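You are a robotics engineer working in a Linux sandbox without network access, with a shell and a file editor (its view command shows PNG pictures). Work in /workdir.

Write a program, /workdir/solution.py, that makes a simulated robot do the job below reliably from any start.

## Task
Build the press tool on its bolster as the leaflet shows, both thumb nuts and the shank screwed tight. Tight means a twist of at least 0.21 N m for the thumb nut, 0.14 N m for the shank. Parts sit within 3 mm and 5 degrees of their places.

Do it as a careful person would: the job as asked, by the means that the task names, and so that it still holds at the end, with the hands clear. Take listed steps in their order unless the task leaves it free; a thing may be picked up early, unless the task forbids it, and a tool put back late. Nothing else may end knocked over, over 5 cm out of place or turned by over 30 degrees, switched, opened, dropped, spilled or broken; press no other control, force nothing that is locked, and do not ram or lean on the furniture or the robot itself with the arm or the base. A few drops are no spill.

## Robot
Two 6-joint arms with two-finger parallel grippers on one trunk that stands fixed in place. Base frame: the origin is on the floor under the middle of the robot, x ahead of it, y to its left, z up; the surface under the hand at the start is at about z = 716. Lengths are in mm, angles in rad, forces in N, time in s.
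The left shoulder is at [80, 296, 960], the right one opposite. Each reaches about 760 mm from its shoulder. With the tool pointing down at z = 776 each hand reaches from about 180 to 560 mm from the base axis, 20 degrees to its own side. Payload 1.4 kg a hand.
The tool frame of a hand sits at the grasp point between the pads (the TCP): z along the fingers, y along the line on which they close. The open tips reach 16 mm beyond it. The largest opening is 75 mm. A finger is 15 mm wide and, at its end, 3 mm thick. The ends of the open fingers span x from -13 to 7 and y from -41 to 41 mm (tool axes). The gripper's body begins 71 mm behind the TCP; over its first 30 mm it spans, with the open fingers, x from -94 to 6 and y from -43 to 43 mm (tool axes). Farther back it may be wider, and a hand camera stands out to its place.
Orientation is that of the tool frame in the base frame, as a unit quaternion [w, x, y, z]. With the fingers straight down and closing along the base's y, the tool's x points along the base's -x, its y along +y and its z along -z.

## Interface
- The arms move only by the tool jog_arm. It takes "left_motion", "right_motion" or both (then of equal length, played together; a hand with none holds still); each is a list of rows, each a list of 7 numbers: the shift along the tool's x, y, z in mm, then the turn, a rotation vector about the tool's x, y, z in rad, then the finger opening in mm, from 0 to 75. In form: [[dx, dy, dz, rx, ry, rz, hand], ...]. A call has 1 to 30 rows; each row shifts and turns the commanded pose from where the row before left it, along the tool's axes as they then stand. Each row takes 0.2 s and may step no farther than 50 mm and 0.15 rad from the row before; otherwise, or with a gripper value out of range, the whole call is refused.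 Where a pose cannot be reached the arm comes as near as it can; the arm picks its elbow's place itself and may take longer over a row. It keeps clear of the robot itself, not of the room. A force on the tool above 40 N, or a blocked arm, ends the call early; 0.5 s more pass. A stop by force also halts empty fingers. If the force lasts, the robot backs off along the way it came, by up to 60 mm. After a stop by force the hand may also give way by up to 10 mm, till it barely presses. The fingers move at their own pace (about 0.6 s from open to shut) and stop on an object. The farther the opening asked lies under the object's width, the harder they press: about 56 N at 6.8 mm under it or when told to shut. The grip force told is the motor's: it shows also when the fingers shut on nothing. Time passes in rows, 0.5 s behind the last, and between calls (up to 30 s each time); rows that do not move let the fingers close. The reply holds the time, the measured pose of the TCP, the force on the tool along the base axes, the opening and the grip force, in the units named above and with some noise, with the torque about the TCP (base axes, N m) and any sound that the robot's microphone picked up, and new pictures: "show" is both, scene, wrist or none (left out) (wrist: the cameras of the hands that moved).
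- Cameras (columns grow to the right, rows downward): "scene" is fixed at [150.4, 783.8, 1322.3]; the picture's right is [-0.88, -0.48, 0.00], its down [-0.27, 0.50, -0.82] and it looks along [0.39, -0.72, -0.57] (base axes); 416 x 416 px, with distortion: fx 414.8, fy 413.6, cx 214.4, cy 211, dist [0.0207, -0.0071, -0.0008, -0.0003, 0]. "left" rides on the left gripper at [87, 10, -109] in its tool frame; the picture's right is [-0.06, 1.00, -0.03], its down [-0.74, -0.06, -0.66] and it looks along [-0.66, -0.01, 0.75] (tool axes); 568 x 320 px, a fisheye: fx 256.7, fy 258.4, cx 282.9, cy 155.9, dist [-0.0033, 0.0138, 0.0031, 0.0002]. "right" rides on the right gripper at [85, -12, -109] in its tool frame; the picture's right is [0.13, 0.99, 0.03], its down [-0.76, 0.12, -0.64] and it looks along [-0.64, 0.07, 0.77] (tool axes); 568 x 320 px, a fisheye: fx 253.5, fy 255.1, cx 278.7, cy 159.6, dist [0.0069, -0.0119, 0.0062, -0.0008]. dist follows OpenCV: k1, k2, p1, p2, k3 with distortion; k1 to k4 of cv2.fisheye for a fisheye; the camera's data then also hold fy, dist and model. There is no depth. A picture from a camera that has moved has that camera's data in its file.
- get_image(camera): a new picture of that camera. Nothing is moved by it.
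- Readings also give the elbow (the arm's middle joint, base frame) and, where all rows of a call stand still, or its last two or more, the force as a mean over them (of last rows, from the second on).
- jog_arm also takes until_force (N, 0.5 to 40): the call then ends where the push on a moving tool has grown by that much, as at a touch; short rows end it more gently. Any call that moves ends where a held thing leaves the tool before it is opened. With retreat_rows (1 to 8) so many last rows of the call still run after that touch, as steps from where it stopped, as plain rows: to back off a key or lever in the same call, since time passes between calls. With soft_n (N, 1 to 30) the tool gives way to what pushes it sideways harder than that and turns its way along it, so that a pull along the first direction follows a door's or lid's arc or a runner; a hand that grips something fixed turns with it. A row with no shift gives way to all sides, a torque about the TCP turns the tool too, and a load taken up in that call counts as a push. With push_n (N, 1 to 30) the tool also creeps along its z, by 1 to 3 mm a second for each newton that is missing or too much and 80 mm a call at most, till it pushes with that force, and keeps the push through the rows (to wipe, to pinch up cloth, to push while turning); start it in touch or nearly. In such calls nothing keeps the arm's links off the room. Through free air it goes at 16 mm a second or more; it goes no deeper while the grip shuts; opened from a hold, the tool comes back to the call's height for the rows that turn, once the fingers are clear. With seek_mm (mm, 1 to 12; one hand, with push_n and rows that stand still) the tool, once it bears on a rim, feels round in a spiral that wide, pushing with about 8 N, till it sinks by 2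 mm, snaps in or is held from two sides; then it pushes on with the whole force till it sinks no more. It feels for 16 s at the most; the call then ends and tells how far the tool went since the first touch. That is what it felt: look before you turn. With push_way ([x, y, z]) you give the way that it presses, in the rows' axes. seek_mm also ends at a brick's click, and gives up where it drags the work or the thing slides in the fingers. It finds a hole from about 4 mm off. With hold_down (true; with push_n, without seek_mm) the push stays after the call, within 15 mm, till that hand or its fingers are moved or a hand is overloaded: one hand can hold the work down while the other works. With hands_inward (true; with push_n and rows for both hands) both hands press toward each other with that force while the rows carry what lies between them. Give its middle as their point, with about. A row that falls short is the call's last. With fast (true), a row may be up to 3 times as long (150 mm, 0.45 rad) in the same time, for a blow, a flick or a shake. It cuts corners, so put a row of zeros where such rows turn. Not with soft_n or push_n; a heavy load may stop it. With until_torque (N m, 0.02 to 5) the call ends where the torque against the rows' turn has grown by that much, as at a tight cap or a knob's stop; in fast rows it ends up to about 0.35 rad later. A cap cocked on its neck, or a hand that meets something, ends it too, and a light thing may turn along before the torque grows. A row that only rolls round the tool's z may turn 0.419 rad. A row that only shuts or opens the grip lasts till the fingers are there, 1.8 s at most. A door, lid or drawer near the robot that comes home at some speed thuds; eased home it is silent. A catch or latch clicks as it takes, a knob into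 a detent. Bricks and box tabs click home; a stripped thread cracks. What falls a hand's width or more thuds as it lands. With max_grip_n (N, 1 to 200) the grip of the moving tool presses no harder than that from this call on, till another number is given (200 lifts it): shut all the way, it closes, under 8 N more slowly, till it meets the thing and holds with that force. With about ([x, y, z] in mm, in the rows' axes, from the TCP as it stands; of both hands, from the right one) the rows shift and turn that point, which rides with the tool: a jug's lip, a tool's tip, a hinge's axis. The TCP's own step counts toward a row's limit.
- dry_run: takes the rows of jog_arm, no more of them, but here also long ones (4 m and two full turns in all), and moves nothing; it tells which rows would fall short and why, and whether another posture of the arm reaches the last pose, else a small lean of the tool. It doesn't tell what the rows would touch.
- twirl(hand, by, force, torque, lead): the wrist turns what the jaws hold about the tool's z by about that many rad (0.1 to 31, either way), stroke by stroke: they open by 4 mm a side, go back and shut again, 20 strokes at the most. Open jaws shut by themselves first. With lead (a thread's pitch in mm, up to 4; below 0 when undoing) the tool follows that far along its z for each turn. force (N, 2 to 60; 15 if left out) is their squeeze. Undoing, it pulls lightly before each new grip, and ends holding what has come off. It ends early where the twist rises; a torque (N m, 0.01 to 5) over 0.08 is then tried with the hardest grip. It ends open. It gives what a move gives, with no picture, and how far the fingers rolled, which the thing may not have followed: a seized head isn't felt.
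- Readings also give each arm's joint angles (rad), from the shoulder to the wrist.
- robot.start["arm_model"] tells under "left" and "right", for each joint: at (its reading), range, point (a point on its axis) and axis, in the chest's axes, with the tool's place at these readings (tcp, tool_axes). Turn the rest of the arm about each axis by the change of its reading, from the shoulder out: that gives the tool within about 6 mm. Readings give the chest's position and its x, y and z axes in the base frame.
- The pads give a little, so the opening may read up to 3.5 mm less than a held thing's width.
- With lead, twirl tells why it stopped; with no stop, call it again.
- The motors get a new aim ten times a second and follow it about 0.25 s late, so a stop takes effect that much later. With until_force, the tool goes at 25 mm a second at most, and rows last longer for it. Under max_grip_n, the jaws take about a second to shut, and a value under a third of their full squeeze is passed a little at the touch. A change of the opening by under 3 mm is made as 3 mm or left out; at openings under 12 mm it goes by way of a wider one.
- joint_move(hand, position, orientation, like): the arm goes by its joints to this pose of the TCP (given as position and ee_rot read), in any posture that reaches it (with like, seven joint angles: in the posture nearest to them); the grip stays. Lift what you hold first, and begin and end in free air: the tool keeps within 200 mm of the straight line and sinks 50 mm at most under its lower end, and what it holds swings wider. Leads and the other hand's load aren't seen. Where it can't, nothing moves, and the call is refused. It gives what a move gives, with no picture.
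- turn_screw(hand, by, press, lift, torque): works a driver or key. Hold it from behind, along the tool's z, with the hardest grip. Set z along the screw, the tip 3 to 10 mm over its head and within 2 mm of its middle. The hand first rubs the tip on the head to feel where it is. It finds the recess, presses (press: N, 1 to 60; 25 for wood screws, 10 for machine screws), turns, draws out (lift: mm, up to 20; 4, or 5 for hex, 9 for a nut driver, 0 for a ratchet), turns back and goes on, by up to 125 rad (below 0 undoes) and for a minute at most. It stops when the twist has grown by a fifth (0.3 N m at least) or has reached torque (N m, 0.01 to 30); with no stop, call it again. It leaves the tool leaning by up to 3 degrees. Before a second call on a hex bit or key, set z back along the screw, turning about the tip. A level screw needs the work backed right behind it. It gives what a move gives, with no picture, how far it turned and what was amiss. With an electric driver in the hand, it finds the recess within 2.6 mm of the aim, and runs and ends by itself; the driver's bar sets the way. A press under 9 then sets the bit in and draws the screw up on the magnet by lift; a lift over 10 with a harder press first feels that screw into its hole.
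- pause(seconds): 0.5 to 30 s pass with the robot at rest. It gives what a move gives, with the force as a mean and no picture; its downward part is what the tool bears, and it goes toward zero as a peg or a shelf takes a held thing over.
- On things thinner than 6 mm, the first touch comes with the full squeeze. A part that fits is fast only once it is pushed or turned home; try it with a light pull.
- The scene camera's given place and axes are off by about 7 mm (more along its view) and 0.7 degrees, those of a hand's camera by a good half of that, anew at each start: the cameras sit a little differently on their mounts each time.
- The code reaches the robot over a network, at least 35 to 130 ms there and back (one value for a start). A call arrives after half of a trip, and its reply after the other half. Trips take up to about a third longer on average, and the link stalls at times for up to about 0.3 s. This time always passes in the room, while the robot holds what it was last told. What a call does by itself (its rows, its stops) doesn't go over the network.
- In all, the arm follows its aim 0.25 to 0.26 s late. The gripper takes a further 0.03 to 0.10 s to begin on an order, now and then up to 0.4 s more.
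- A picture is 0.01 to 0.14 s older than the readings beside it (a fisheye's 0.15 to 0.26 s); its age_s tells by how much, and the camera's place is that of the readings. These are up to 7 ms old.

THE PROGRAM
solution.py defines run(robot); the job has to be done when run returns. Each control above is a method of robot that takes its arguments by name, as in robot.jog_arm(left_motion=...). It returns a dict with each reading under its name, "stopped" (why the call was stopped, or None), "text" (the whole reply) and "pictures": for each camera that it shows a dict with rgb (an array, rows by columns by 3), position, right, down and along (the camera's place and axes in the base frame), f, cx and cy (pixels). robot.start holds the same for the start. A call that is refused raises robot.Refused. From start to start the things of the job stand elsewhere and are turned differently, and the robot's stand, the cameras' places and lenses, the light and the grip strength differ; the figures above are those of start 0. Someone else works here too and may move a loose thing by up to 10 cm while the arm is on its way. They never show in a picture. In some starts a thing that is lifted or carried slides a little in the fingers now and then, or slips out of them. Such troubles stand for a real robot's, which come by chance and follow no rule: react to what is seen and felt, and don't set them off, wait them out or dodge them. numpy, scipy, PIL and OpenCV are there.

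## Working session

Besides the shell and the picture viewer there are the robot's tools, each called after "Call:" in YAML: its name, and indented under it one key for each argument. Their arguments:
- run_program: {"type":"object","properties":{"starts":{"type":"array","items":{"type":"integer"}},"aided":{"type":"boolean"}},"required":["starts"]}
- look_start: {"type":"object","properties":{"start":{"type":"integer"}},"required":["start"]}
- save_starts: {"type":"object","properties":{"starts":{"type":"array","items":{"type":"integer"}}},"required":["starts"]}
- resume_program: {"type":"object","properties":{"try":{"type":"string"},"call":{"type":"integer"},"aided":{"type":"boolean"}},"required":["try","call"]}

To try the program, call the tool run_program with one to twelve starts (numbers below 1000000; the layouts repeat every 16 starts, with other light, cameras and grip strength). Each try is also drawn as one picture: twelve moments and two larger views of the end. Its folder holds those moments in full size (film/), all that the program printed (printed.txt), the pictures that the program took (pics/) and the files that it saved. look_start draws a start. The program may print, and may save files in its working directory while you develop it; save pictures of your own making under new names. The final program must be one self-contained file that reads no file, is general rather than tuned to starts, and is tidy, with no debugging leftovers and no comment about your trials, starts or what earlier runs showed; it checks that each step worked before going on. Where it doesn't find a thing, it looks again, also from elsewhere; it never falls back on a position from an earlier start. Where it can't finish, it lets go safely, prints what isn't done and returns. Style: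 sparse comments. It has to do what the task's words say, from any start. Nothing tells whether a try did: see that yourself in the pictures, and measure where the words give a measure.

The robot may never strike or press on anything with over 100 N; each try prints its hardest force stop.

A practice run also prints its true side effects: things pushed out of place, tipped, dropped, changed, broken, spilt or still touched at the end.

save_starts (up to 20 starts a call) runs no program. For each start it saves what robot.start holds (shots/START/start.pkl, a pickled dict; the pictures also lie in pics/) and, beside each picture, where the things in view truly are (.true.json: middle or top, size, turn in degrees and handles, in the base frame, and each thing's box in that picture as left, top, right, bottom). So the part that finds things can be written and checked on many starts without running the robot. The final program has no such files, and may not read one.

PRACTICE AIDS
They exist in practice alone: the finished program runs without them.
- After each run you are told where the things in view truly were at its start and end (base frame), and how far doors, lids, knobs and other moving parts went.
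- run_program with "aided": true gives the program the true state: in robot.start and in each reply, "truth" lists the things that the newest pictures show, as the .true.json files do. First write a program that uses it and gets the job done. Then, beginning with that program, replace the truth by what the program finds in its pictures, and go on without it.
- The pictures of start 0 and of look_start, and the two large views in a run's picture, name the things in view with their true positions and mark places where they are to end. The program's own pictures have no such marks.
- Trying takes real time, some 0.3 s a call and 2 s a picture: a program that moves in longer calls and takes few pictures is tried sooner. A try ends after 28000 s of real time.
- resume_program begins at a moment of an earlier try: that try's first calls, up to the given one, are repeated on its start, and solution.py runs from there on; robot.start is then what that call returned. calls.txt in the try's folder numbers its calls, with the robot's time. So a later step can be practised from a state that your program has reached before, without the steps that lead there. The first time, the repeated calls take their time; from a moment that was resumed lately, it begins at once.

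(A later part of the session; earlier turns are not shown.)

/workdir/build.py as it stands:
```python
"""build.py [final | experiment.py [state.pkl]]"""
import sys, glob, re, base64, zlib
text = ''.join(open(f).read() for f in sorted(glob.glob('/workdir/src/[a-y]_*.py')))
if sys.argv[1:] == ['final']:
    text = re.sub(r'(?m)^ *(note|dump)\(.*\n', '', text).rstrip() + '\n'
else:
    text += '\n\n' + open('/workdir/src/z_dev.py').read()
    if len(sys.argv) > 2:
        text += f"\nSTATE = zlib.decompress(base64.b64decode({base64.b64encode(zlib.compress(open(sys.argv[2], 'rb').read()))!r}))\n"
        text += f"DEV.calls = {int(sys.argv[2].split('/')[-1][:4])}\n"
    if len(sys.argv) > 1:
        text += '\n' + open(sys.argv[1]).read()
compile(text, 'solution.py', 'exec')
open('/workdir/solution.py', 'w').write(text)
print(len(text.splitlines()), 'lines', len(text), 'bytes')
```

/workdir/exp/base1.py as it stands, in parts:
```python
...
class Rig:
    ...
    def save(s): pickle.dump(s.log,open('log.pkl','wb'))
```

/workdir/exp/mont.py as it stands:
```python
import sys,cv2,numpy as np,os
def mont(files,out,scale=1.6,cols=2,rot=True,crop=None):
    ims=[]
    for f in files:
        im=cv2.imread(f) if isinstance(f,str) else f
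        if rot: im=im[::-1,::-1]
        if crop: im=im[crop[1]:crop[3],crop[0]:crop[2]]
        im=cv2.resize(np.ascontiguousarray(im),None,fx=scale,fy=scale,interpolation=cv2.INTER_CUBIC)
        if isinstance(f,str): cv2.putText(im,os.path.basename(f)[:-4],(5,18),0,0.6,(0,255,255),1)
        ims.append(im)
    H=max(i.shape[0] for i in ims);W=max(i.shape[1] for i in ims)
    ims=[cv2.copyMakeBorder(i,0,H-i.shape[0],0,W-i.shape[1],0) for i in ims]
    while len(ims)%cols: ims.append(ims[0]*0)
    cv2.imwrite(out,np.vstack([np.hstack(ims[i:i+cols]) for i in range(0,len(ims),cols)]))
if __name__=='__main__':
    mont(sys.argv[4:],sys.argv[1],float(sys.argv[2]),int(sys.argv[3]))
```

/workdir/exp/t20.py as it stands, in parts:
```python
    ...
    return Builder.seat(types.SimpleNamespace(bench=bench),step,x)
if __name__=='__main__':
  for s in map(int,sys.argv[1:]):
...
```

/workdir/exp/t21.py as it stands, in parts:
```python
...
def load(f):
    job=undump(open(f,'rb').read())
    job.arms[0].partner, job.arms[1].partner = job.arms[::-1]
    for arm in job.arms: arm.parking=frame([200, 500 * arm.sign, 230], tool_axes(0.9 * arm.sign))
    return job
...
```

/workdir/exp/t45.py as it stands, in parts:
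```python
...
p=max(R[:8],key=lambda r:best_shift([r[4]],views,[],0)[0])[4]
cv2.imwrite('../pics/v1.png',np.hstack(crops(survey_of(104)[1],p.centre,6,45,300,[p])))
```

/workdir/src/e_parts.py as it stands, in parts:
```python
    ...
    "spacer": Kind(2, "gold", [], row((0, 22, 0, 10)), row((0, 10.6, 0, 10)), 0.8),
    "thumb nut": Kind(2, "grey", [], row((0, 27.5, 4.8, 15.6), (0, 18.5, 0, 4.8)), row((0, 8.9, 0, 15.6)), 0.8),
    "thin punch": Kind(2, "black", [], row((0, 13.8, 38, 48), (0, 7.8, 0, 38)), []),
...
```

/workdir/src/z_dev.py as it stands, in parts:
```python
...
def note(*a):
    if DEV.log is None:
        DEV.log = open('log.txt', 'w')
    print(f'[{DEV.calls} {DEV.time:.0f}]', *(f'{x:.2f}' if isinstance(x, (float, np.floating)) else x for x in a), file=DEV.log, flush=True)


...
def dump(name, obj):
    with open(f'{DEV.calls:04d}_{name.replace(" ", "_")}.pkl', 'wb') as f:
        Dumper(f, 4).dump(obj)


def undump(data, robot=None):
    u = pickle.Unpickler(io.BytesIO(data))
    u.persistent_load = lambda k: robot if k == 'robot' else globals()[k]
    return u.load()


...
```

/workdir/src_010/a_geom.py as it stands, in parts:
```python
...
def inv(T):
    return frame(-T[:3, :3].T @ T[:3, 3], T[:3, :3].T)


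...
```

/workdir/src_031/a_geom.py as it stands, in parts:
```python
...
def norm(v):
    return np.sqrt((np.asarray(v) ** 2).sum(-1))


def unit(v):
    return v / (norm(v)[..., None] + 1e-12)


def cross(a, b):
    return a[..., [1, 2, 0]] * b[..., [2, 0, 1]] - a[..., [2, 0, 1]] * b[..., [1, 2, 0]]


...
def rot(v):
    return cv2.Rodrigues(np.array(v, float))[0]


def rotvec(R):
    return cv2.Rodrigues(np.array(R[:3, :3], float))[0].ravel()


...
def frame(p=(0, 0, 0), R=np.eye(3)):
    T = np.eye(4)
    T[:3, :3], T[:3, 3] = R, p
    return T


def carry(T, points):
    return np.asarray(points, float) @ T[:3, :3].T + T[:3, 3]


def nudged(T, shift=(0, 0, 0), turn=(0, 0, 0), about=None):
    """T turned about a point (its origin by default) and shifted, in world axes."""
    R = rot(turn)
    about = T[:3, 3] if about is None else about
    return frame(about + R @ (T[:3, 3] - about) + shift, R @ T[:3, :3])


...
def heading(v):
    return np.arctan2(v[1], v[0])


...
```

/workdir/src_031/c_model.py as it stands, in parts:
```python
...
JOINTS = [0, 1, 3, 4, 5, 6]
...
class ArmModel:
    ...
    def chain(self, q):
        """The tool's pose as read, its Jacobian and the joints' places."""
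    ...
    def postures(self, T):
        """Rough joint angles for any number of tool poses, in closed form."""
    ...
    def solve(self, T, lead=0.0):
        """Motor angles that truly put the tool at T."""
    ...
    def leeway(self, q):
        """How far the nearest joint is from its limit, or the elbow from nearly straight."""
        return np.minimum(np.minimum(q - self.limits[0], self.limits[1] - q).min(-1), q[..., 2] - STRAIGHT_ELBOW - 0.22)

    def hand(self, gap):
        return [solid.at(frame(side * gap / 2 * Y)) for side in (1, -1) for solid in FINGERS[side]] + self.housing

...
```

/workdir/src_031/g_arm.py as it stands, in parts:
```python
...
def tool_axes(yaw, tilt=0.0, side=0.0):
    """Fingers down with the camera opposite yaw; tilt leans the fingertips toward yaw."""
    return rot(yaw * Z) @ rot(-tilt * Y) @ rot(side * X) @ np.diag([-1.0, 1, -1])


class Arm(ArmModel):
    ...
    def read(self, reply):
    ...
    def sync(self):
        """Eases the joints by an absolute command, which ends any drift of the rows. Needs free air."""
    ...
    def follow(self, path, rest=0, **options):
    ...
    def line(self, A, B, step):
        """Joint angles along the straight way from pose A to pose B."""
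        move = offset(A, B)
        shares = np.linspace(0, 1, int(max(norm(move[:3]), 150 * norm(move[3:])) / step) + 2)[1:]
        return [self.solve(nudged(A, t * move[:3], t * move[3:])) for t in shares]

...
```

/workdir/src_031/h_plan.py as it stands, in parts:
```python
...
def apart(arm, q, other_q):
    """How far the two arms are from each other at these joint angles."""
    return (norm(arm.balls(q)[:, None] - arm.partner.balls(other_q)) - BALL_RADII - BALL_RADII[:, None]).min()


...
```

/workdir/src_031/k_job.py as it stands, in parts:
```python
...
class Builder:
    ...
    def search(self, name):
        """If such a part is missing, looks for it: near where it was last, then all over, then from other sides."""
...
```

View /workdir/pics/v1.png

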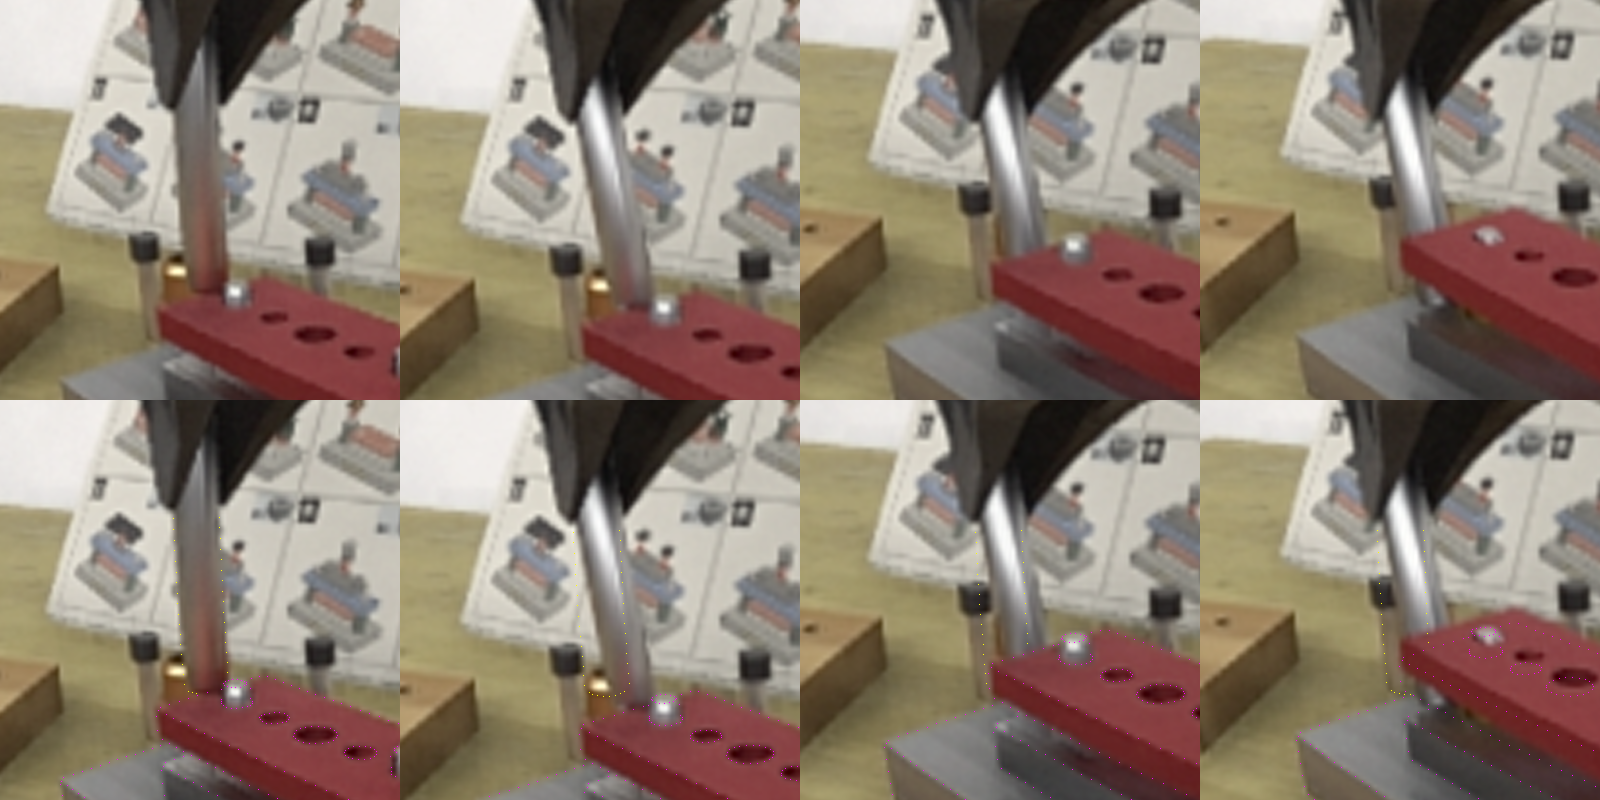

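```bash
cd /workdir && cat > exp/st.py <<'E'
# st.py RUN: per part: pecks/final height/evidence, min track share; arrival errors
import sys,re,glob,collections,numpy as np
D=collections.defaultdict(list);A=[];num=lambda s:[float(x) for x in re.findall(r'-?\d+\.?\d*(?:e[-+]\d+)?',s)]
for f in sorted(glob.glob(f'/workdir/runs/{sys.argv[1]}_*/log.txt')):
    s=f.split('start')[1].split('/')[0]
    if s in sys.argv[2:]: continue
    pecks=0;share=1;fresh=False;force=0
    for l in open(f):
        if not l.startswith('['): continue
        h,r=l.split('] ',1);r=r.strip()
        if r.startswith('route'): fresh=True
        elif r.startswith('reach 0') and fresh: A.append((np.hypot(*num(r)[1:3]),s,h[1:].split()[0]));fresh=False
        elif r.startswith('GRIP'): pecks=0;share=1;force=0
        elif r.startswith('PECK'): pecks+=1
        elif r.startswith('lower'): force=max(force,num(r)[0])
        elif r.startswith('track'): share=min(share,num(r)[-1])
        elif r.startswith('SEEN') and pecks:
            n=re.match(r'SEEN ([a-z ]+) ',r)[1];v=num(r);D[n].append((pecks,force,v[1],v[4],share));pecks=0
for n,v in D.items():
    v=np.array(v);print(n[:6].ljust(6),'P',''.join(f'{min(int(x),9)}' for x in v[:,0]),'F',''.join(str(int(x//6)) for x in v[:,1]),'h',v[:,2].min(),v[:,2].max(),'e',np.sort(v[:,3])[:3],np.median(v[:,3]).round(2),'sh',np.sort(v[:,4])[:3])
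print('arrival',np.percentile([a[0] for a in A],[50,80,95,99]).round(1),[(round(a),s,c) for a,s,c in sorted(A)[-6:]])
E
python exp/st.py 032 200; for s in 196 197 207; do ./sm 032 $s | grep -E "TROUBLE the (spr|spa)|held thing" | sed "s/'stopped[^']*'//g; s/; the commanded pose is now the measured one//g; s/jog_arm None '[^']*'//g" | cut -c1-700; done
```

```text
dowel  P 1111111111111111111121 F 2232222212222222212222 h -0.5 2.0 e [0.26 0.27 0.28] 0.36 sh [0.   0.38 0.4 ]
die pl P 21111112111 F 01001011011 h 0.0 0.0 e [0.43 0.45 0.49] 0.54 sh [0.54 0.56 0.75]
spacer P 111111311111111111111 F 000000000000000000000 h -0.5 0.5 e [0.37 0.38 0.39] 0.42 sh [0.47 0.52 0.57]
stripp P 1211211211 F 1011011101 h -0.5 0.0 e [0.64 0.65 0.66] 0.68 sh [0.63 0.71 0.82]
pillar P 11111111171311111111 F 01000101000000110110 h -0.5 1.0 e [0.31 0.33 0.36] 0.43 sh [0.26 0.4  0.44]
spring P 1111161121111111111 F 1100010010010111110 h -2.0 3.0 e [0.43 0.46 0.47] 0.53 sh [0.   0.3  0.36]
bush   P 1111111111111111 F 0100100000000000 h -1.0 1.0 e [0.38 0.38 0.41] 0.44 sh [0.48 0.54 0.54]
punch  P 96342462 F 11001011 h -1.0 0.5 e [0.61 0.63 0.65] 0.66 sh [0.53 0.63 0.77]
thin p P 1121111111111111 F 1110111111110001 h 0.0 0.5 e [0.51 0.51 0.54] 0.56 sh [0.   0.53 0.59]
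thick  P 11111311 F 01111100 h 0.0 0.5 e [0.53 0.54 0.55] 0.57 sh [0.59 0.64 0.65]
head p P 11122311 F 13003131 h -0.5 0.0 e [0.58 0.65 0.66] 0.68 sh [0.52 0.57 0.8 ]
thumb  P 1111111111111111 F 1101000010000000 h -1.5 1.5 e [0.42 0.43 0.47] 0.52 sh [0.42 0.55 0.6 ]
shank  P 1111111 F 0010110 h -0.5 2.0 e [0.3  0.42 0.45] 0.47 sh [0.61 0.66 0.67]
arrival [ 5.4  8.5 11.3 14.7] [(15, '207', '405'), (15, '206', '366'), (16, '196', '1570'), (16, '198', '477'), (17, '202', '433'), (28, '196', '649')]
656 bush g-0.7 659 !! jog_arm stopped in row 5 (left hand): the held thing left the tool  659 TROUBLE the left arm was stopped: stopped in row 5 (left hand): the held thing left the tool 
1220 nut g-0.8 P(0.3 -0.1 -4.2) S0.0(0 -0.1 -0.4) m60/19 e0.49 S6.8(-0.2 -0.1 6.6) m42/10 e0.60 S5.2(-0.2 -0.1 4.5) m38/0 e0.53 S3.2(-0.3 -0.2 2.1) m41/0 e0.58 1331 !! jog_arm stopped in row 10 (right hand): the held thing left the tool  1331 TROUBLE the right arm was stopped: stopped in row 10 (right hand): the held thing left the tool  1336 !! coarse 0.56 0 0 0 1336 !! again 2.7 4 4.6 3.2 -3.3 0.6 S2.1(-0.7 -0.5 0.3) m29/8 e0.57 S-0.1(0 0.1 0.7) m37/0 e0.54 S0.7(-0.3 0 0.5) m35/7 e0.52 1392 TIGHT nut 32 27 29 30 32 36 36 25.10 59.70 S0.5(0 0.1 0.1) m41/15 e0.65 1430 TIGHT nut 27 45 57 25.40 59.40 S0.5(0 0.1 0) m36/9 e0.53 1477 TIGHT nut 22 27 37 37 38 25.10 59.50
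506 spring g-0.9 L6:4.2 L6:3.7 L6:4 L6:4 L6:4.1 P(-0.5 -1.4 -6.4) L6:2.2 L6:3.5 L6:4 L6:3.7 L6:3.7 580 TROUBLE the spring jams  P(-0.7 -0.5 -4.0) L6:1.7 S1.8(0.8 0.4 1.4) m23/17 e0.53
395 die g-0.1 P(-0.3 0.4 -2.9) L6:4 S0.1(-0.3 0.2 0.1) m141/57 e0.43 428 !!  436 TROUBLE the spacer is not where it was 
```

```bash
cd /workdir && for s in 193 195 196 197 199 202 205 206; do echo == $s; ./lg 032_start$s | grep -E "IDLE|TIGHT" | sed 's/^\[\([0-9]*\) [0-9]*\]//; s/thumb nut/n/; s/TIGHT//; s/shank/s/; s/\] [0-9.]* [0-9.]*$/]/; s/IDLE \[\([-0-9]* [-0-9]* [-0-9]*\).* \([-0-9]*\)\]/\nI(\1..\2)/' | tr -d '\n' | sed 's/I(/\nI(/g; s/  */ /g'; echo; done
```

```text
== 193
 
I(11 10 11..10) n [20 25 35 33 43] 
I(8 8 8..12) n [19 23 19 21 22 24 27 24 26 28 32 29] n [26 33 29 34 36 35] 
I(5 9 12..11) n [35 50] 
I(12 10 9..9) s [20 26 26 37]
== 195
 
I(10 10 9..7) n [2 4 3 4 2 2 5 4 5 8 2 8] n [5 8 9 12 17 17 25 31 40 48] 
I(10 10 9..9) n [15 21 22 20 19 21 26 28 27 29 29 35] n [18 26 35 34 38] 
I(9 9 9..9) n [48 56] 
I(10 11 10..10) s [41 56]
== 196
 
I(10 10 10..12) n [32 27 29 30 32 36 36] 
I(8 8 8..12) n [27 45 57] 
I(8 12 10..12) n [22 27 37 37 38] 
I(10 10 10..12) s [23 24 32 55]
== 197
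 
I(8 8 8..8) n [4 4 7 5 2 7 4 5 7 16 18 21] n [15 27 26 30 38 39] 
I(10 9 10..12) n [7 6 5 6 5 7 10 14 14 16 12 9] n [14 14 12 7 12 15 15 16 21 18 19 18] n [22 26 26 24 26 31 39 42] 
I(9 9 9..12) n [43 70] 
I(10 8 10..12) s [21 26 50]
== 199
 
I(7 9 9..10) n [5 1 1 3 6 2 2 3 3 6 2 5] n [9 3 5 4 4 10 16 22 27 34 43] 
I(6 8 8..12) n [19 16 17 23 22 22 27 30 37 33 37] 
I(12 9 9..11) n [34 57] 
I(11 13 11..14) s [24 44]
== 202
 
I(9 13 9..12) n [28 25 34 37 37] 
I(11 8 10..13) n [27 61] 
I(10 10 10..11) n [24 42 48]
== 205
 
I(9 8 7..9) n [31 40 49] 
I(9 9 9..12) n [18 22 21 24 23 26 23 24 25 25 28 27] n [22 33 30 33 40] 
I(10 10 10..8) n [45 57] 
I(11 11 11..7) s [44]
== 206
 
I(12 12 12..9) n [17 27 32 37 35] 
I(11 11 11..11) n [7 17 19 21 16 18 19 20 19 25 23 25] n [25 23 26 32 35 41] 
I(8 9 9..9) n [43 56] 
I(7 7 7..7) s [27 41]
```

```bash
cd /workdir && grep -h '!! jog\|!! joint\|!! refused' runs/032_*/log.txt | grep -v 'out of reach\|held thing' | cut -c1-200 | head -5; cat > exp/e36.py <<'E'
def experiment(robot):
    B=Builder(robot);L,R=B.arms;rng=np.random.default_rng(int(np.asarray(robot.start['pictures']['left']['rgb']).sum()));out=[]
    for a in (R,L):
        a.opening=0;a.follow([a.solve(a.parking)],2);a.sync()
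    def rows(a,qs,gap):
        P=[a.chain(q)[0] for q in [a.command,*qs]]
        return [[*map(float,D[:3,3]),*map(float,rotvec(D)),gap] for D in (inv(u)@v for u,v in zip(P,P[1:]))]
    def post(a,T):
        q=a.postures(T)
        return q if a.leeway(q)>0.03 else None
    t0=time.time();raw=robot._r
    while time.time()-t0<170:
        a=B.arms[rng.integers(2)];p=a.partner;u=rng.uniform
        if rng.random()<0.5:
            y=a.sign*u(-120,620);yaw=heading(np.array([250,y,0])-a.base)+u(-1.9,1.9)*rng.choice([.4,1])
            A=frame([400,y,u(10,230)],tool_axes(yaw,u(-.6,.8),u(-.3,.3)))
            qs=[post(a,nudged(A,-d*X)) for d in np.linspace(0,250,24)]
            qs=[q for q in qs if q is not None]
            if len(qs)<8: continue
            qs=list(np.linspace(a.command,qs[0],7)[1:-1])+qs;ps=[p.command]*len(qs)
        else:
            c=np.array([u(370,540),p.sign*u(-40,200),u(40,160)])
            w=post(p,frame(c,tool_axes(heading(c-p.base)+u(-1.7,1.7),u(-.2,.5))))
            d=c+[u(-200,0),a.sign*u(-30,120),u(0,330)]
            g=post(a,frame(d,tool_axes(heading(d-a.base)+u(-1.7,1.7),u(0,.8))))
            if w is None or g is None or apart(a,g,w)>10: continue
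            S=np.linspace(a.command,g,120);ap=np.array([apart(a,q,w) for q in S])
            i,j=np.argmax(ap<120),np.argmax(ap<10.1)
            qs=[a.command]*4+list(np.linspace(a.command,S[i],5)[1:-1])+list(np.linspace(S[i],S[min(j+8,119)],23))
            ps=list(np.linspace(p.command,w,5)[1:])+[w]*26
        try: o=raw.dry_run(**{a.side+'_motion':rows(a,qs,0.),p.side+'_motion':rows(p,ps,0.)})
        except robot.Refused as e: note('ref',e);continue
        out.append((a.side,np.array(qs),np.array(ps),{k:v for k,v in o.items() if k!='pictures'}))
    dump('dry',(B,out));print(len(out))
E
python build.py exp/e36.py
```

```text
[517 776] !! refused it found no way there; nothing moved
[1212 1765] !! refused it found no way there; nothing moved
[701 1037] !! refused it found no way there; nothing moved
[1407 2129] !! refused it found no way there; nothing moved
[1411 2133] !! refused it found no way there; nothing moved
2325 lines 118077 bytes
```

Call:
run_program:
  starts: [192,198,207]

```text
start 192: the program ran to its end; ended at 101 s after 1194 calls; force stops 0; side effects: none; picture: runs/033_start192/film.png
truly, at the start (base frame, mm): guide pillar middle [561.0, 391.0, 766.0], turned -12.0 degrees; long dowel middle [549.0, 296.0, 747.0], turned 9.0 degrees; brass spacer middle [502.0, 198.0, 721.0], turned 85.0 degrees; pillar spring middle [385.0, 346.0, 737.0], turned 147.0 degrees; bronze guide bush middle [458.0, 400.0, 727.0], turned 145.0 degrees; guide pillar middle [555.0, 344.0, 766.0], turned 171.0 degrees; long dowel middle [544.0, 248.0, 747.0], turned 20.0 degrees; brass spacer middle [310.0, 27.0, 721.0], turned 138.0 degrees; pillar spring middle [711.0, 332.0, 737.0], turned -89.0 degrees; bronze guide bush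 middle [360.0, 144.0, 727.0], turned 112.0 degrees; die plate middle [333.0, -245.0, 723.0], turned -152.0 degrees; stripper plate middle [581.0, 2.0, 721.0], turned 153.0 degrees; punch plate middle [585.0, -277.0, 738.0], turned 27.0 degrees; thin punch middle [395.0, -62.0, 738.0], turned -150.0 degrees; thick punch middle [430.0, 337.0, 738.0], turned 84.0 degrees; thin punch middle [647.0, 344.0, 738.0], turned -115.0 degrees
truly, at the end (base frame, mm): guide pillar middle [561.0, 391.0, 766.0], turned -12.0 degrees; long dowel middle [549.0, 296.0, 747.0], turned 9.0 degrees; brass spacer middle [502.0, 198.0, 721.0], turned 85.0 degrees; pillar spring middle [385.0, 346.0, 737.0], turned 147.0 degrees; bronze guide bush middle [458.0, 400.0, 727.0], turned 145.0 degrees; guide pillar middle [555.0, 344.0, 766.0], turned 171.0 degrees; long dowel middle [544.0, 248.0, 747.0], turned 20.0 degrees; brass spacer middle [310.0, 27.0, 721.0], turned 138.0 degrees; pillar spring middle [711.0, 332.0, 737.0], turned -89.0 degrees; bronze guide bush middle [360.0, 144.0, 727.0], turned 112.0 degrees; die plate middle [333.0, -245.0, 723.0], turned -152.0 degrees; stripper plate middle [581.0, 2.0, 721.0], turned 153.0 degrees; punch plate middle [585.0, -277.0, 738.0], turned 27.0 degrees; thin punch middle [395.0, -62.0, 738.0], turned -150.0 degrees; thick punch middle [430.0, 337.0, 738.0], turned 84.0 degrees; thin punch middle [647.0, 344.0, 738.0], turned -115.0 degrees
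1190

start 198: the program ran to its end; ended at 152 s after 966 calls; force stops 0; side effects: none; picture: runs/033_start198/film.png
truly, at the start (base frame, mm): guide pillar middle [518.0, 447.0, 773.0], turned -132.0 degrees; long dowel middle [498.0, 345.0, 752.0], turned -138.0 degrees; brass spacer middle [332.0, 108.0, 724.0], turned 53.0 degrees; pillar spring middle [679.0, 373.0, 741.0], turned 130.0 degrees; bronze guide bush middle [315.0, 354.0, 731.0], turned -144.0 degrees; guide pillar middle [508.0, 396.0, 773.0], turned 174.0 degrees; long dowel middle [488.0, 294.0, 752.0], turned 57.0 degrees; brass spacer middle [648.0, 193.0, 724.0], turned -9.0 degrees; pillar spring middle [382.0, 204.0, 741.0], turned -80.0 degrees; bronze guide bush middle [411.0, 490.0, 731.0], turned 101.0 degrees; die plate middle [426.0, -260.0, 726.0], turned 37.0 degrees; stripper plate middle [549.0, -133.0, 724.0], turned 108.0 degrees; punch plate middle [640.0, -286.0, 743.0], turned -162.0 degrees; thin punch middle [429.0, 160.0, 743.0], turned 70.0 degrees; thick punch middle [470.0, 171.0, 743.0], turned -135.0 degrees; thin punch middle [595.0, -3.0, 743.0], turned -89.0 degrees
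truly, at the end (base frame, mm): guide pillar middle [518.0, 447.0, 773.0], turned -132.0 degrees; long dowel middle [498.0, 345.0, 752.0], turned -138.0 degrees; brass spacer middle [332.0, 108.0, 724.0], turned 53.0 degrees; pillar spring middle [679.0, 373.0, 741.0], turned 130.0 degrees; bronze guide bush middle [315.0, 354.0, 731.0], turned -144.0 degrees; guide pillar middle [508.0, 396.0, 773.0], turned 174.0 degrees; long dowel middle [488.0, 294.0, 752.0], turned 57.0 degrees; brass spacer middle [648.0, 193.0, 724.0], turned -9.0 degrees; pillar spring middle [382.0, 204.0, 741.0], turned -80.0 degrees; bronze guide bush middle [411.0, 490.0, 731.0], turned 101.0 degrees; die plate middle [426.0, -260.0, 726.0], turned 37.0 degrees; stripper plate middle [549.0, -133.0, 724.0], turned 108.0 degrees; punch plate middle [640.0, -286.0, 743.0], turned -162.0 degrees; thin punch middle [429.0, 160.0, 743.0], turned 70.0 degrees; thick punch middle [470.0, 171.0, 743.0], turned -135.0 degrees; thin punch middle [595.0, -3.0, 743.0], turned -89.0 degrees
962

start 207: the program ran to its end; ended at 89 s after 1243 calls; force stops 0; side effects: none; picture: runs/033_start207/film.png
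truly, at the start (base frame, mm): guide pillar middle [438.0, 413.0, 764.0], turned -127.0 degrees; long dowel middle [434.0, 314.0, 745.0], turned -81.0 degrees; brass spacer middle [546.0, 322.0, 718.0], turned -140.0 degrees; pillar spring middle [339.0, 595.0, 734.0], turned -68.0 degrees; bronze guide bush middle [205.0, 583.0, 725.0], turned -14.0 degrees; guide pillar middle [436.0, 363.0, 764.0], turned -42.0 degrees; long dowel middle [432.0, 264.0, 745.0], turned 31.0 degrees; brass spacer middle [273.0, -21.0, 718.0], turned -116.0 degrees; pillar spring middle [257.0, 388.0, 734.0], turned -72.0 degrees; bronze guide bush middle [200.0, 395.0, 725.0], turned -133.0 degrees; die plate middle [260.0, 77.0, 720.0], turned 129.0 degrees; stripper plate middle [361.0, -136.0, 718.0], turned -8.0 degrees; punch plate middle [501.0, -177.0, 736.0], turned 54.0 degrees; thin punch middle [249.0, 199.0, 736.0], turned -171.0 degrees; thick punch middle [185.0, 283.0, 736.0], turned -44.0 degrees; thin punch middle [468.0, 577.0, 736.0], turned 125.0 degrees
truly, at the end (base frame, mm): guide pillar middle [438.0, 413.0, 764.0], turned -127.0 degrees; long dowel middle [434.0, 314.0, 745.0], turned -81.0 degrees; brass spacer middle [546.0, 322.0, 718.0], turned -140.0 degrees; pillar spring middle [339.0, 595.0, 734.0], turned -68.0 degrees; bronze guide bush middle [205.0, 583.0, 725.0], turned -14.0 degrees; guide pillar middle [436.0, 363.0, 764.0], turned -42.0 degrees; long dowel middle [432.0, 264.0, 745.0], turned 31.0 degrees; brass spacer middle [273.0, -21.0, 718.0], turned -116.0 degrees; pillar spring middle [257.0, 388.0, 734.0], turned -72.0 degrees; bronze guide bush middle [200.0, 395.0, 725.0], turned -133.0 degrees; die plate middle [260.0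, 77.0, 720.0], turned 129.0 degrees; stripper plate middle [361.0, -136.0, 718.0], turned -8.0 degrees; punch plate middle [501.0, -177.0, 736.0], turned 54.0 degrees; thin punch middle [249.0, 199.0, 736.0], turned -171.0 degrees; thick punch middle [185.0, 283.0, 736.0], turned -44.0 degrees; thin punch middle [468.0, 577.0, 736.0], turned 125.0 degrees
1239
```

```bash
cd /workdir/exp && export OMP_NUM_THREADS=1 && cat > t48.py <<'E'
from off import *
import re,collections
S=[]
for f in glob.glob('../runs/033_*/*_dry.pkl'):
    B,out=undump(open(f,'rb').read())
    S+=[(B.arms[side=='right'],qs,ps,o) for side,qs,ps,o in out]
if __name__=='__main__':
    print(S[0][3].keys())
    seen=set()
    for a,qs,ps,o in S:
        k=tuple(sorted(set(re.findall(r'row \d+: ([^;]*);',o['text']))))
        if k not in seen and len(seen)<5: seen.add(k);print(repr(o['text'][:520]))
    print(collections.Counter(x for s in S for x in re.findall(r'row \d+: ([^;]*);',s[3]['text'])[:1]))
E
python t48.py
```

```text
dict_keys(['stopped', 'text', 'left hand would fall short'])
"left hand would fall short: row 25, 26, 27 (row 25: the arm would meet the robot's body; short by 5.0 mm and 0.0 rad; no clear posture reaches the last pose from here)"
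'every row is in reach'
'right hand would fall short: row 24, 25, 26, 27, 28, 29, 30 (row 24: the arm would meet the other arm; short by 6.0 mm and 0.017 rad; another posture of the arm reaches the last pose)'
Counter({"the arm would meet the robot's body": 1570, 'the arm would meet the other arm': 525})
```

```bash
cd /workdir/exp && export OMP_NUM_THREADS=1 && cat > t49.py <<'E'
from t48 import *
Bd=[];Ar=[];Fr=[]
for a,qs,ps,o in S:
    m=re.search(r'\(row (\d+): ([^;]*); short by ([\d.]+)',o['text'])
    if not m: Fr.append((a,qs[-1],ps[-1]));continue
    k=int(m[1])-1
    if k<7: continue
    step=norm((a.chain(qs[k])[0]-a.chain(qs[k-1])[0])[:3,3]);t=np.clip(1-float(m[3])/step,0,1)
    (Bd if 'body' in m[2] else Ar).append((a,qs[k-1]+t*(qs[k]-qs[k-1]),ps[k]))
if __name__=='__main__':
  print(len(Bd),len(Ar),len(Fr))
  im=np.full((900,1500,3),255,np.uint8)
  for a,q,p in Bd:
    T=a.chain(q)[0];e=(T@a.mount)[:3,3]*[1,a.sign,1];yaw=abs(heading(-T[:3,0]))
    col=tuple(int(c) for c in cv2.applyColorMap(np.uint8([[np.clip((e[0]-100)*2.3,0,255)]]),cv2.COLORMAP_JET)[0,0])
    cv2.circle(im,(int(e[1]*1.2+200),int(850-2*e[2])),4,col,-1)
    col=tuple(int(c) for c in cv2.applyColorMap(np.uint8([[np.clip(yaw*120,0,255)]]),cv2.COLORMAP_JET)[0,0])
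    cv2.circle(im,(int(1000+2*e[0]),int(850-2*e[2])),2,col,-1)
  for z in range(0,400,50): cv2.putText(im,str(z),(0,850-2*z),0,.5,0);cv2.line(im,(40,850-2*z),(1500,850-2*z),(200,200,200))
  for y in range(-100,700,100): cv2.putText(im,str(y),(int(y*1.2+200),880),0,.5,0)
  for x in range(100,250,50): cv2.putText(im,str(x),(1000+2*x,880),0,.5,0);cv2.line(im,(1000+2*x,0),(1000+2*x,860),(200,200,200))
  cv2.imwrite('../pics/v1.png',im)
E
python t49.py
```

```text
1570 525 1296
```

View /workdir/pics/v1.png

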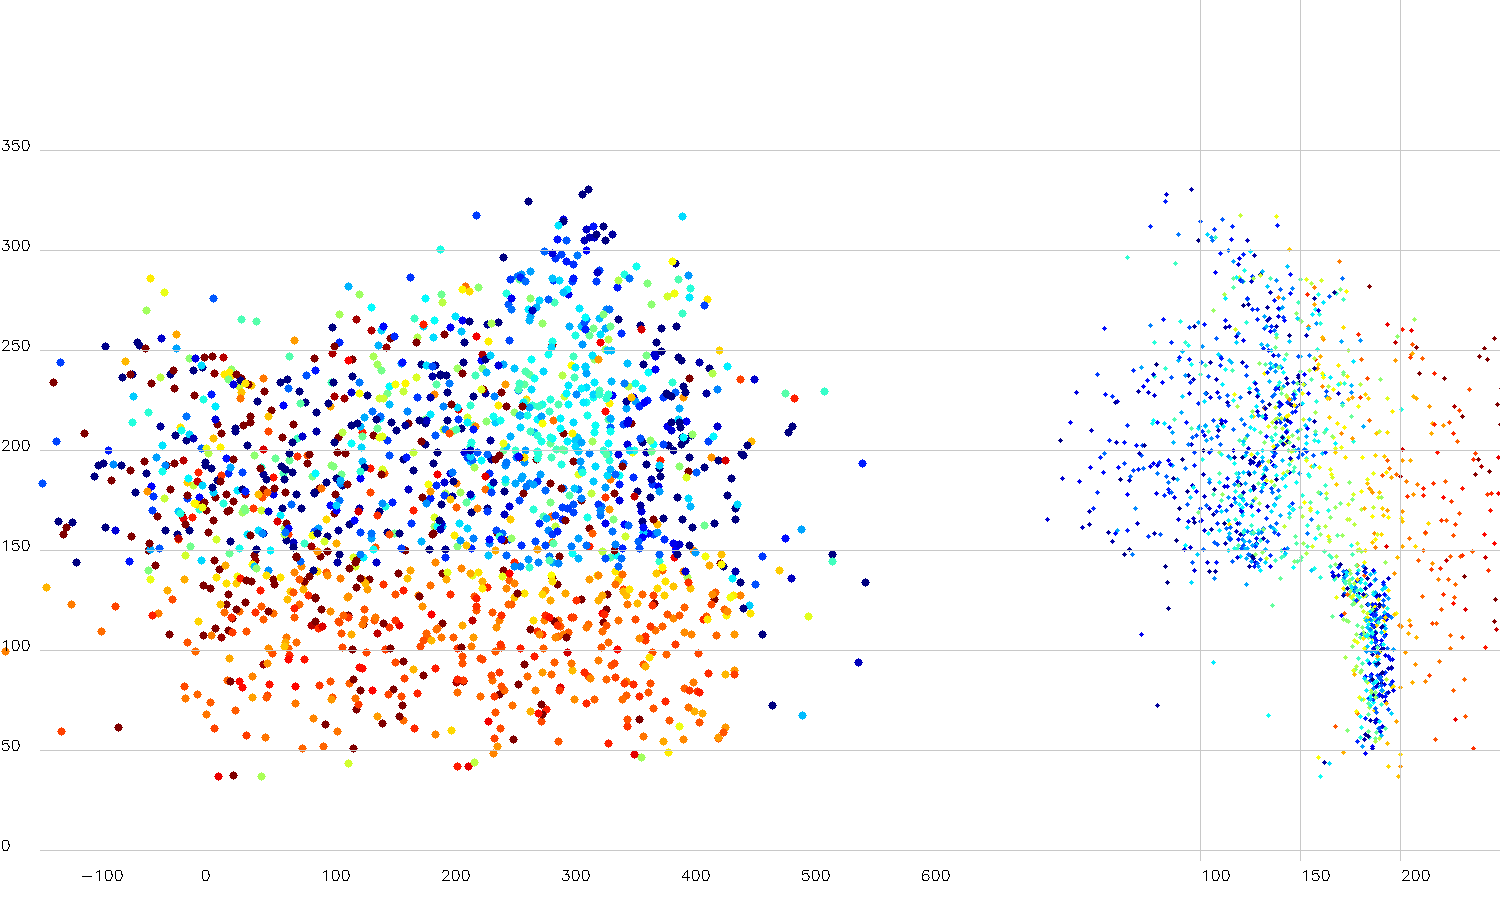

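```bash
cd /workdir/exp && export OMP_NUM_THREADS=1 && cat > t50.py <<'E'
from t49 import *
from scipy.optimize import least_squares
np.set_printoptions(precision=1)
def pre(a,q):
    T,J,P=a.chain(q);d=P[2:5]-P[1:4];return T,T@a.mount,P[1:4],d,cross(unit(d),unit(cross(Z,P[1]-P[0])))
def stack(L): return [np.array(c) for c in zip(*L)]
A=stack([pre(a,q) for a,q,p in Bd]);B1=stack([pre(a,q) for a,q,p in Ar]);B2=stack([pre(a.partner,p) for a,q,p in Ar])
print(Bd[0][0].pivots[:2])
LINK=np.array([(0,.3),(0,.55),(0,.8),(1,0),(1,.17),(1,.34),(1,.5),(1,.67),(1,.84),(2,0),(2,.5),(2,1),(2,1)]);li=LINK[:,0].astype(int)
L0=np.array([[0,45]]*4+[[45,45],[40,45],[30,45],[20,45],[10,45],[0,45],[20,45],[0,45],[50,45]],float)
H0=np.array([[-44,0,-160,45],[-44,0,-120,45],[-70,25,-85,35],[-15,25,-85,35],[-35,0,-45,30],[-5,0,-40,22],[-12,0,-18,22],[-2,0,5,15],[30,0,-120,22],[55,0,-120,22]],float);two=H0[:,1]>0
C0=np.array([0,0,-14,30.]);X0=np.array([155,420,60,120,50,270.])
x0=np.concatenate([L0.ravel(),H0.ravel(),C0,X0])
def split(x):
    a,b,c,d=np.split(x,np.cumsum([L0.size,H0.size,4]));b=b.reshape(-1,4).copy();b[~two,1]=0
    return a.reshape(-1,2),np.vstack([b,b[two]*[1,-1,1,1]]),c,d
def balls(S,x):
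    L,H,C,_=split(x);T,M,P,d,up=S
    c=np.concatenate([P[:,li]+LINK[:,1,None]*d[:,li]+L[:,:1]*up[:,li],np.einsum('nij,kj->nki',T[:,:3,:3],H[:,:3])+T[:,None,:3,3],(M[:,:3,:3]@C[:3]+M[:,:3,3])[:,None]],1)
    return c,np.concatenate([L[:,1],H[:,3],C[3:]])
def res(x):
    c,r=balls(A,x);b=split(x)[3];c=c[:,len(L0):];r=r[len(L0):];y=abs(c[...,1])
    slab=norm(np.stack([c[...,0]-b[0],y-b[1],np.maximum(b[2]-c[...,2],c[...,2]-b[3])],-1).clip(0))
    col=norm(np.stack([np.hypot(c[...,0]-60,y-300)-b[4],c[...,2]-b[5]],-1).clip(0))
    e1=(np.minimum(slab,col)-r).min(1)
    (c,r),(d,_)=balls(B1,x),balls(B2,x)
    return e1,(norm(c[:,:,None]-d[:,None])-r-r[:,None]).min((1,2))
f=least_squares(lambda x:np.concatenate([*res(x),(x-x0)*.25]),x0,loss='soft_l1',f_scale=4,max_nfev=25)
for e in res(f.x): print(np.percentile(e,[0,1,5,50,95,99,100]))
print('old',np.percentile([apart(a,q,p) for a,q,p in Ar],[0,1,5,50,95,99,100]))
for v in split(f.x): print(v.round().astype(int).tolist())
E
time python t50.py
```

```text
[[ 59.9 299.9 199.1]
 [ 79.9 300.8 240. ]]
[-13.8  -7.9  -3.7  -0.3   3.3   5.8  11.7]
[-15.6 -11.7  -8.1   0.3   7.8  13.7  29.4]
old [-39.1 -25.3 -13.2   5.4  20.5  23.7  29.2]
[[0, 45], [0, 45], [0, 45], [-3, 53], [45, 45], [42, 46], [34, 41], [33, 37], [17, 48], [-3, 55], [22, 33], [28, 40], [36, 30]]
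[[-58, 0, -168, 9], [-53, 0, -103, 28], [-73, 15, -76, 25], [-7, 27, -68, 9], [-35, 0, -33, 13], [-12, 0, -42, 18], [-4, 0, -9, 6], [3, 0, 18, 0], [37, 0, -120, 0], [96, 0, -90, 0], [-73, -15, -76, 25], [-7, -27, -68, 9]]
[4, -21, -39, 0]
[168, 437, 34, 140, 73, 318]
real	0m19.088s
user	0m16.930s
sys	0m2.141s
```

```bash
cd /workdir/exp && export OMP_NUM_THREADS=1 && cat > t47.py <<'E'
from off import *
import re
np.set_printoptions(precision=2)
for run,cs in (('032_start192',[142,360]),('032_start207',[93,199,428]),('032_start200',[1004,1754])):
    d=f'../runs/{run}';B,_=undump(open(glob.glob(d+'/*_survey.pkl')[0],'rb').read());arms=B.arms
    R=pickle.load(open(d+'/replies.pkl','rb'))
    for c,name,k,o in R:
        if c in cs:
            a=arms['right_motion' in k];T=a.chain(a.q)[0];n=int(re.search(r'\(row (\d+)',o['text'])[1]);out=[];e=a.error.copy();a.error*=0
            for i,r in enumerate(k[a.side+'_motion']):
                T=T@frame(r[:3],rot(r[3:6]))
                if i+1 in(n-1,n,len(k[a.side+'_motion'])): out.append((i+1,T[:3,3].round().astype(int).tolist(),round(apart(a,a.postures(T),a.partner.q))))
            a.error=e;a.read(o);print(c,*out,'END',a.chain(a.q)[0][:3,3].round(),'dt',round(o['time']-t,1),a.partner.q)
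        if 'left_position' in o:
            t=o['time']
            for a in arms:a.read(o)
E
python t47.py
```

```text
142 (16, [313, 14, 250], 78) (17, [281, 49, 250], 55) (24, [277, 49, 114], 69) END [294.  31. 243.] dt 4.8 [0.36 0.94 1.23 1.02 1.54 1.53]
360 (16, [353, -14, 237], 53) (17, [327, 25, 239], 42) (22, [324, 23, 133], 65) END [338.   1. 232.] dt 4.6 [0.35 0.92 1.22 1.06 1.52 1.52]
93 (1, [255, 37, 376], 42) (2, [254, 36, 351], 39) (13, [244, 20, 74], 85) END [257.  40. 363.] dt 1.0 [ 0.61  0.94  1.22  0.99  1.56 -0.85]
199 (27, [291, 20, 433], 67) (28, [254, 45, 433], 58) (30, [254, 45, 409], 46) END [271.  41. 419.] dt 7.4 [ 0.6   0.95  1.22  0.98  1.57 -0.86]
428 (5, [232, 68, 286], 36) (6, [232, 66, 308], 43) (30, [201, -505, 236], 430) END [232.  68. 273.] dt 3.2 [ 0.56  0.95  1.24  1.02  1.64 -0.63]
1004 (6, [519, 146, 72], 56) (7, [505, 145, 55], 52) (8, [519, 143, 68], 55) END [528. 137.  86.] dt 2.1 [0.94 0.58 1.37 0.93 2.24 1.17]
1754 (17, [377, 6, 244], 89) (18, [351, 45, 245], 69) (20, [346, 37, 210], 66) END [351.  37. 242.] dt 4.8 [0.26 1.09 0.62 1.47 1.62 1.59]
```

```bash
cd /workdir/exp && export OMP_NUM_THREADS=1 && cat >> t50.py <<'E'
np.save('cache/balls.npy',f.x)
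ev=[];ok=[]
for d in sorted(glob.glob('../runs/032_*')):
    B,_=undump(open(glob.glob(d+'/*_survey.pkl')[0],'rb').read());arms=B.arms;del _
    for c,name,k,o in pickle.load(open(d+'/replies.pkl','rb')):
        if 'left_position' in o and name=='jog_arm':
            qs=[np.array(o[a.side+'_joint angles'])[JOINTS] for a in arms]
            if 'other arm' in o['text']: ev.append((arms,qs))
            elif c%3==0 and abs(o['left_position'][1]-o['right_position'][1])<300: ok.append((arms,qs))
for L in ev,ok:
    (c,r),(d,_)=[balls(stack([pre(ar[i],qs[i]) for ar,qs in L]),f.x) for i in (0,1)]
    D=(norm(c[:,:,None]-d[:,None])-r-r[:,None]).reshape(len(L),-1)
    print([(int(m),divmod(int(i),len(r))) for m,i in zip(D.min(1),D.argmin(1))] if L is ev else np.percentile(D.min(1),[0,.5,2,5,20,50]))
E
time python t50.py | tail -2
```

```text
[(43, (5, 11)), (42, (5, 11)), (36, (5, 11)), (34, (5, 11)), (33, (5, 11)), (35, (5, 11)), (37, (5, 11)), (36, (5, 11)), (35, (5, 11)), (35, (5, 11)), (32, (5, 11)), (36, (5, 11)), (37, (5, 11)), (54, (4, 11)), (32, (4, 23)), (32, (4, 23)), (32, (4, 23)), (33, (4, 23)), (33, (4, 23)), (33, (4, 23)), (33, (4, 23)), (39, (5, 20)), (43, (5, 20)), (44, (5, 20)), (30, (3, 15)), (28, (5, 15))]
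[13.5 28.2 32.6 37.3 47.1 59.2]
real	0m21.295s
user	0m18.715s
sys	0m2.396s
```

```bash
cd /workdir/exp && export OMP_NUM_THREADS=1 && python - <<'E'
s=open('t50.py').read()
s=s.replace("LINK=np.array([(0,.3),(0,.55),(0,.8),(1,0),(1,.17),(1,.34),(1,.5),(1,.67),(1,.84),(2,0),(2,.5),(2,1),(2,1)])","LINK=np.array([(0,.5),(0,.75),(1,0),(1,.17),(1,.34),(1,.5),(1,.67),(1,.84),(2,0),(2,1)])")
s=s.replace("[[0,45]]*4+[[45,45],[40,45],[30,45],[20,45],[10,45],[0,45],[20,45],[0,45],[50,45]]","[[0,45]]*3+[[45,45],[40,45],[30,45],[20,45],[10,45],[0,50],[25,42]]")
s=s.replace("[[-44,0,-160,45],[-44,0,-120,45],[-70,25,-85,35],[-15,25,-85,35],[-35,0,-45,30],[-5,0,-40,22],[-12,0,-18,22],[-2,0,5,15],[30,0,-120,22],[55,0,-120,22]]","[[-44,0,-160,35],[-44,0,-115,35],[-70,20,-80,25],[-12,22,-75,20],[-35,0,-40,20],[-10,0,-35,20],[0,0,5,10],[45,0,-120,15]]")
s=s.replace("C0=np.array([0,0,-14,30.]);X0=np.array([155,420,60,120,50,270.])","C0=np.array([0,0,-14,22.]);X0=np.array([140,410,60,110,45,280.,30])")
s=s.replace("e1=(np.minimum(slab,col)-r).min(1)","e1=(np.minimum(slab,col)-r).min(1)-b[6]").replace("(x-x0)*.25","(x-x0)*.8")
open('t50.py','w').write(s)
E
python t50.py | tail -9
```

```text
[-22.  -15.5  -7.    0.1   6.3  11.9  24.7]
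[-16.9 -11.8  -7.3  -0.    7.4  12.8  28.1]
old [-39.1 -25.3 -13.2   5.4  20.5  23.7  29.2]
[[0, 45], [0, 45], [-2, 50], [45, 45], [42, 46], [36, 41], [23, 41], [16, 48], [-4, 54], [27, 40]]
[[-46, 0, -157, 28], [-43, 0, -112, 39], [-74, 18, -75, 24], [-9, 22, -69, 18], [-35, 0, -36, 18], [-6, 0, -29, 17], [1, 0, 11, 6], [43, 0, -122, 5], [-74, -18, -75, 24], [-9, -22, -69, 18]]
[3, 3, -17, 11]
[144, 422, 79, 127, 39, 290, 21]
[(44, (4, 9)), (43, (4, 9)), (36, (4, 9)), (35, (4, 9)), (34, (4, 9)), (35, (4, 9)), (38, (4, 9)), (37, (4, 9)), (36, (4, 9)), (35, (4, 9)), (33, (4, 9)), (36, (4, 9)), (38, (4, 9)), (54, (3, 9)), (32, (3, 18)), (31, (3, 18)), (31, (3, 18)), (32, (3, 18)), (33, (3, 18)), (33, (3, 18)), (33, (3, 18)), (36, (4, 16)), (40, (4, 16)), (41, (4, 16)), (33, (2, 12)), (28, (4, 12))]
[14.7 28.  31.6 37.1 47.  59. ]
```

```bash
cd /workdir/exp && export OMP_NUM_THREADS=1 && cat > t51.py <<'E'
from t49 import *
from scipy.optimize import least_squares
np.set_printoptions(precision=1)
V=np.array([carry(a.chain(q)[0],np.vstack([s.points for s in a.hand(0)+a.camera]))*[1,a.sign,1] for a,q,p in Bd])
def res(b):
    x,y,z=V[...,0],abs(V[...,1]),V[...,2]
    return np.minimum(np.max([x-b[0],y-b[1],b[2]-z,z-b[3]],0),np.maximum(np.hypot(x-60,y-300)-b[4],z-b[5])).min(1)
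f=least_squares(res,[168,437,34,140,73,318],loss='soft_l1',f_scale=3);e=res(f.x);print(f.x,np.percentile(e,[0,1,5,50,95,99,100]))
for i in np.argsort(-e)[:5]:
    a,q,p=Bd[i];T=a.chain(q)[0];print(e[i].round(),T[:3,3],(T@a.mount)[:3,3])
E
python t51.py
```

```text
[160.7 437.8  60.2 140.5  51.9 297.5] [-22.4 -15.7  -9.5   0.4   8.5  14.7  22.4]
22.0 [ 160.4 -289.9  213.1] [  95.8 -323.4  330. ]
21.0 [ 156.  -523.6   13.9] [  96.  -555.   133.8]
20.0 [ 212.9 -454.8   66.9] [ 253.  -378.2  165.5]
20.0 [ 202.4 -476.9   40. ] [ 106.9 -548.6   94. ]
20.0 [ 177.1 -497.2  103.6] [ 147.5 -520.2  229.2]
```

```bash
cd /workdir/exp && export OMP_NUM_THREADS=1 && python - <<'E'
s=open('t50.py').read()
s=s.replace("C0=np.array([0,0,-14,22.]);X0=np.array([140,410,60,110,45,280.,30])","C0=np.array([[0,-12,0,9.],[0,-12,-32,9]]);X0=np.array([166,437,34,138,70,318.,0])").replace("H0.ravel(),C0,","H0.ravel(),C0.ravel(),").replace("H0.size,4]","H0.size,8]")
s=s.replace(",c,d\ndef",",c.reshape(-1,4),d\ndef").replace("(M[:,:3,:3]@C[:3]+M[:,:3,3])[:,None]","np.einsum('nij,kj->nki',M[:,:3,:3],C[:,:3])+M[:,None,:3,3]").replace("C[3:]]","C[:,3]]").replace("-b[6]","").replace("(x-x0)*.8","(x-x0)*.5")
open('t50.py','w').write(s)
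E
python t50.py | tail -9
```

```text
[-13.6  -7.6  -3.4  -0.1   3.3   6.6  11.2]
[-15.7 -11.6  -8.1   0.4   7.5  12.9  31.4]
old [-39.1 -25.3 -13.2   5.4  20.5  23.7  29.2]
[[0, 45], [0, 45], [-2, 50], [45, 45], [48, 46], [36, 40], [24, 40], [17, 48], [-3, 55], [28, 40]]
[[-58, 0, -159, 13], [-46, 0, -109, 28], [-73, 15, -76, 26], [-11, 25, -69, 11], [-35, 0, -28, 11], [-11, 0, -33, 15], [3, 0, 16, 1], [49, 0, -119, 0], [-73, -15, -76, 26], [-11, -25, -69, 11]]
[[3, -58, 10, 0], [3, -20, -42, 0]]
[168, 440, 26, 139, 73, 308, 0]
[(42, (4, 9)), (41, (4, 9)), (36, (4, 9)), (35, (4, 9)), (34, (4, 9)), (35, (4, 9)), (38, (4, 9)), (37, (4, 9)), (36, (4, 9)), (35, (4, 9)), (32, (4, 9)), (36, (4, 9)), (38, (4, 9)), (54, (3, 9)), (32, (3, 18)), (32, (3, 18)), (32, (3, 18)), (33, (3, 18)), (33, (3, 18)), (33, (3, 18)), (33, (3, 18)), (41, (4, 16)), (43, (3, 14)), (43, (3, 14)), (33, (2, 12)), (26, (4, 12))]
[13.7 23.2 31.1 36.4 46.8 59.4]
```

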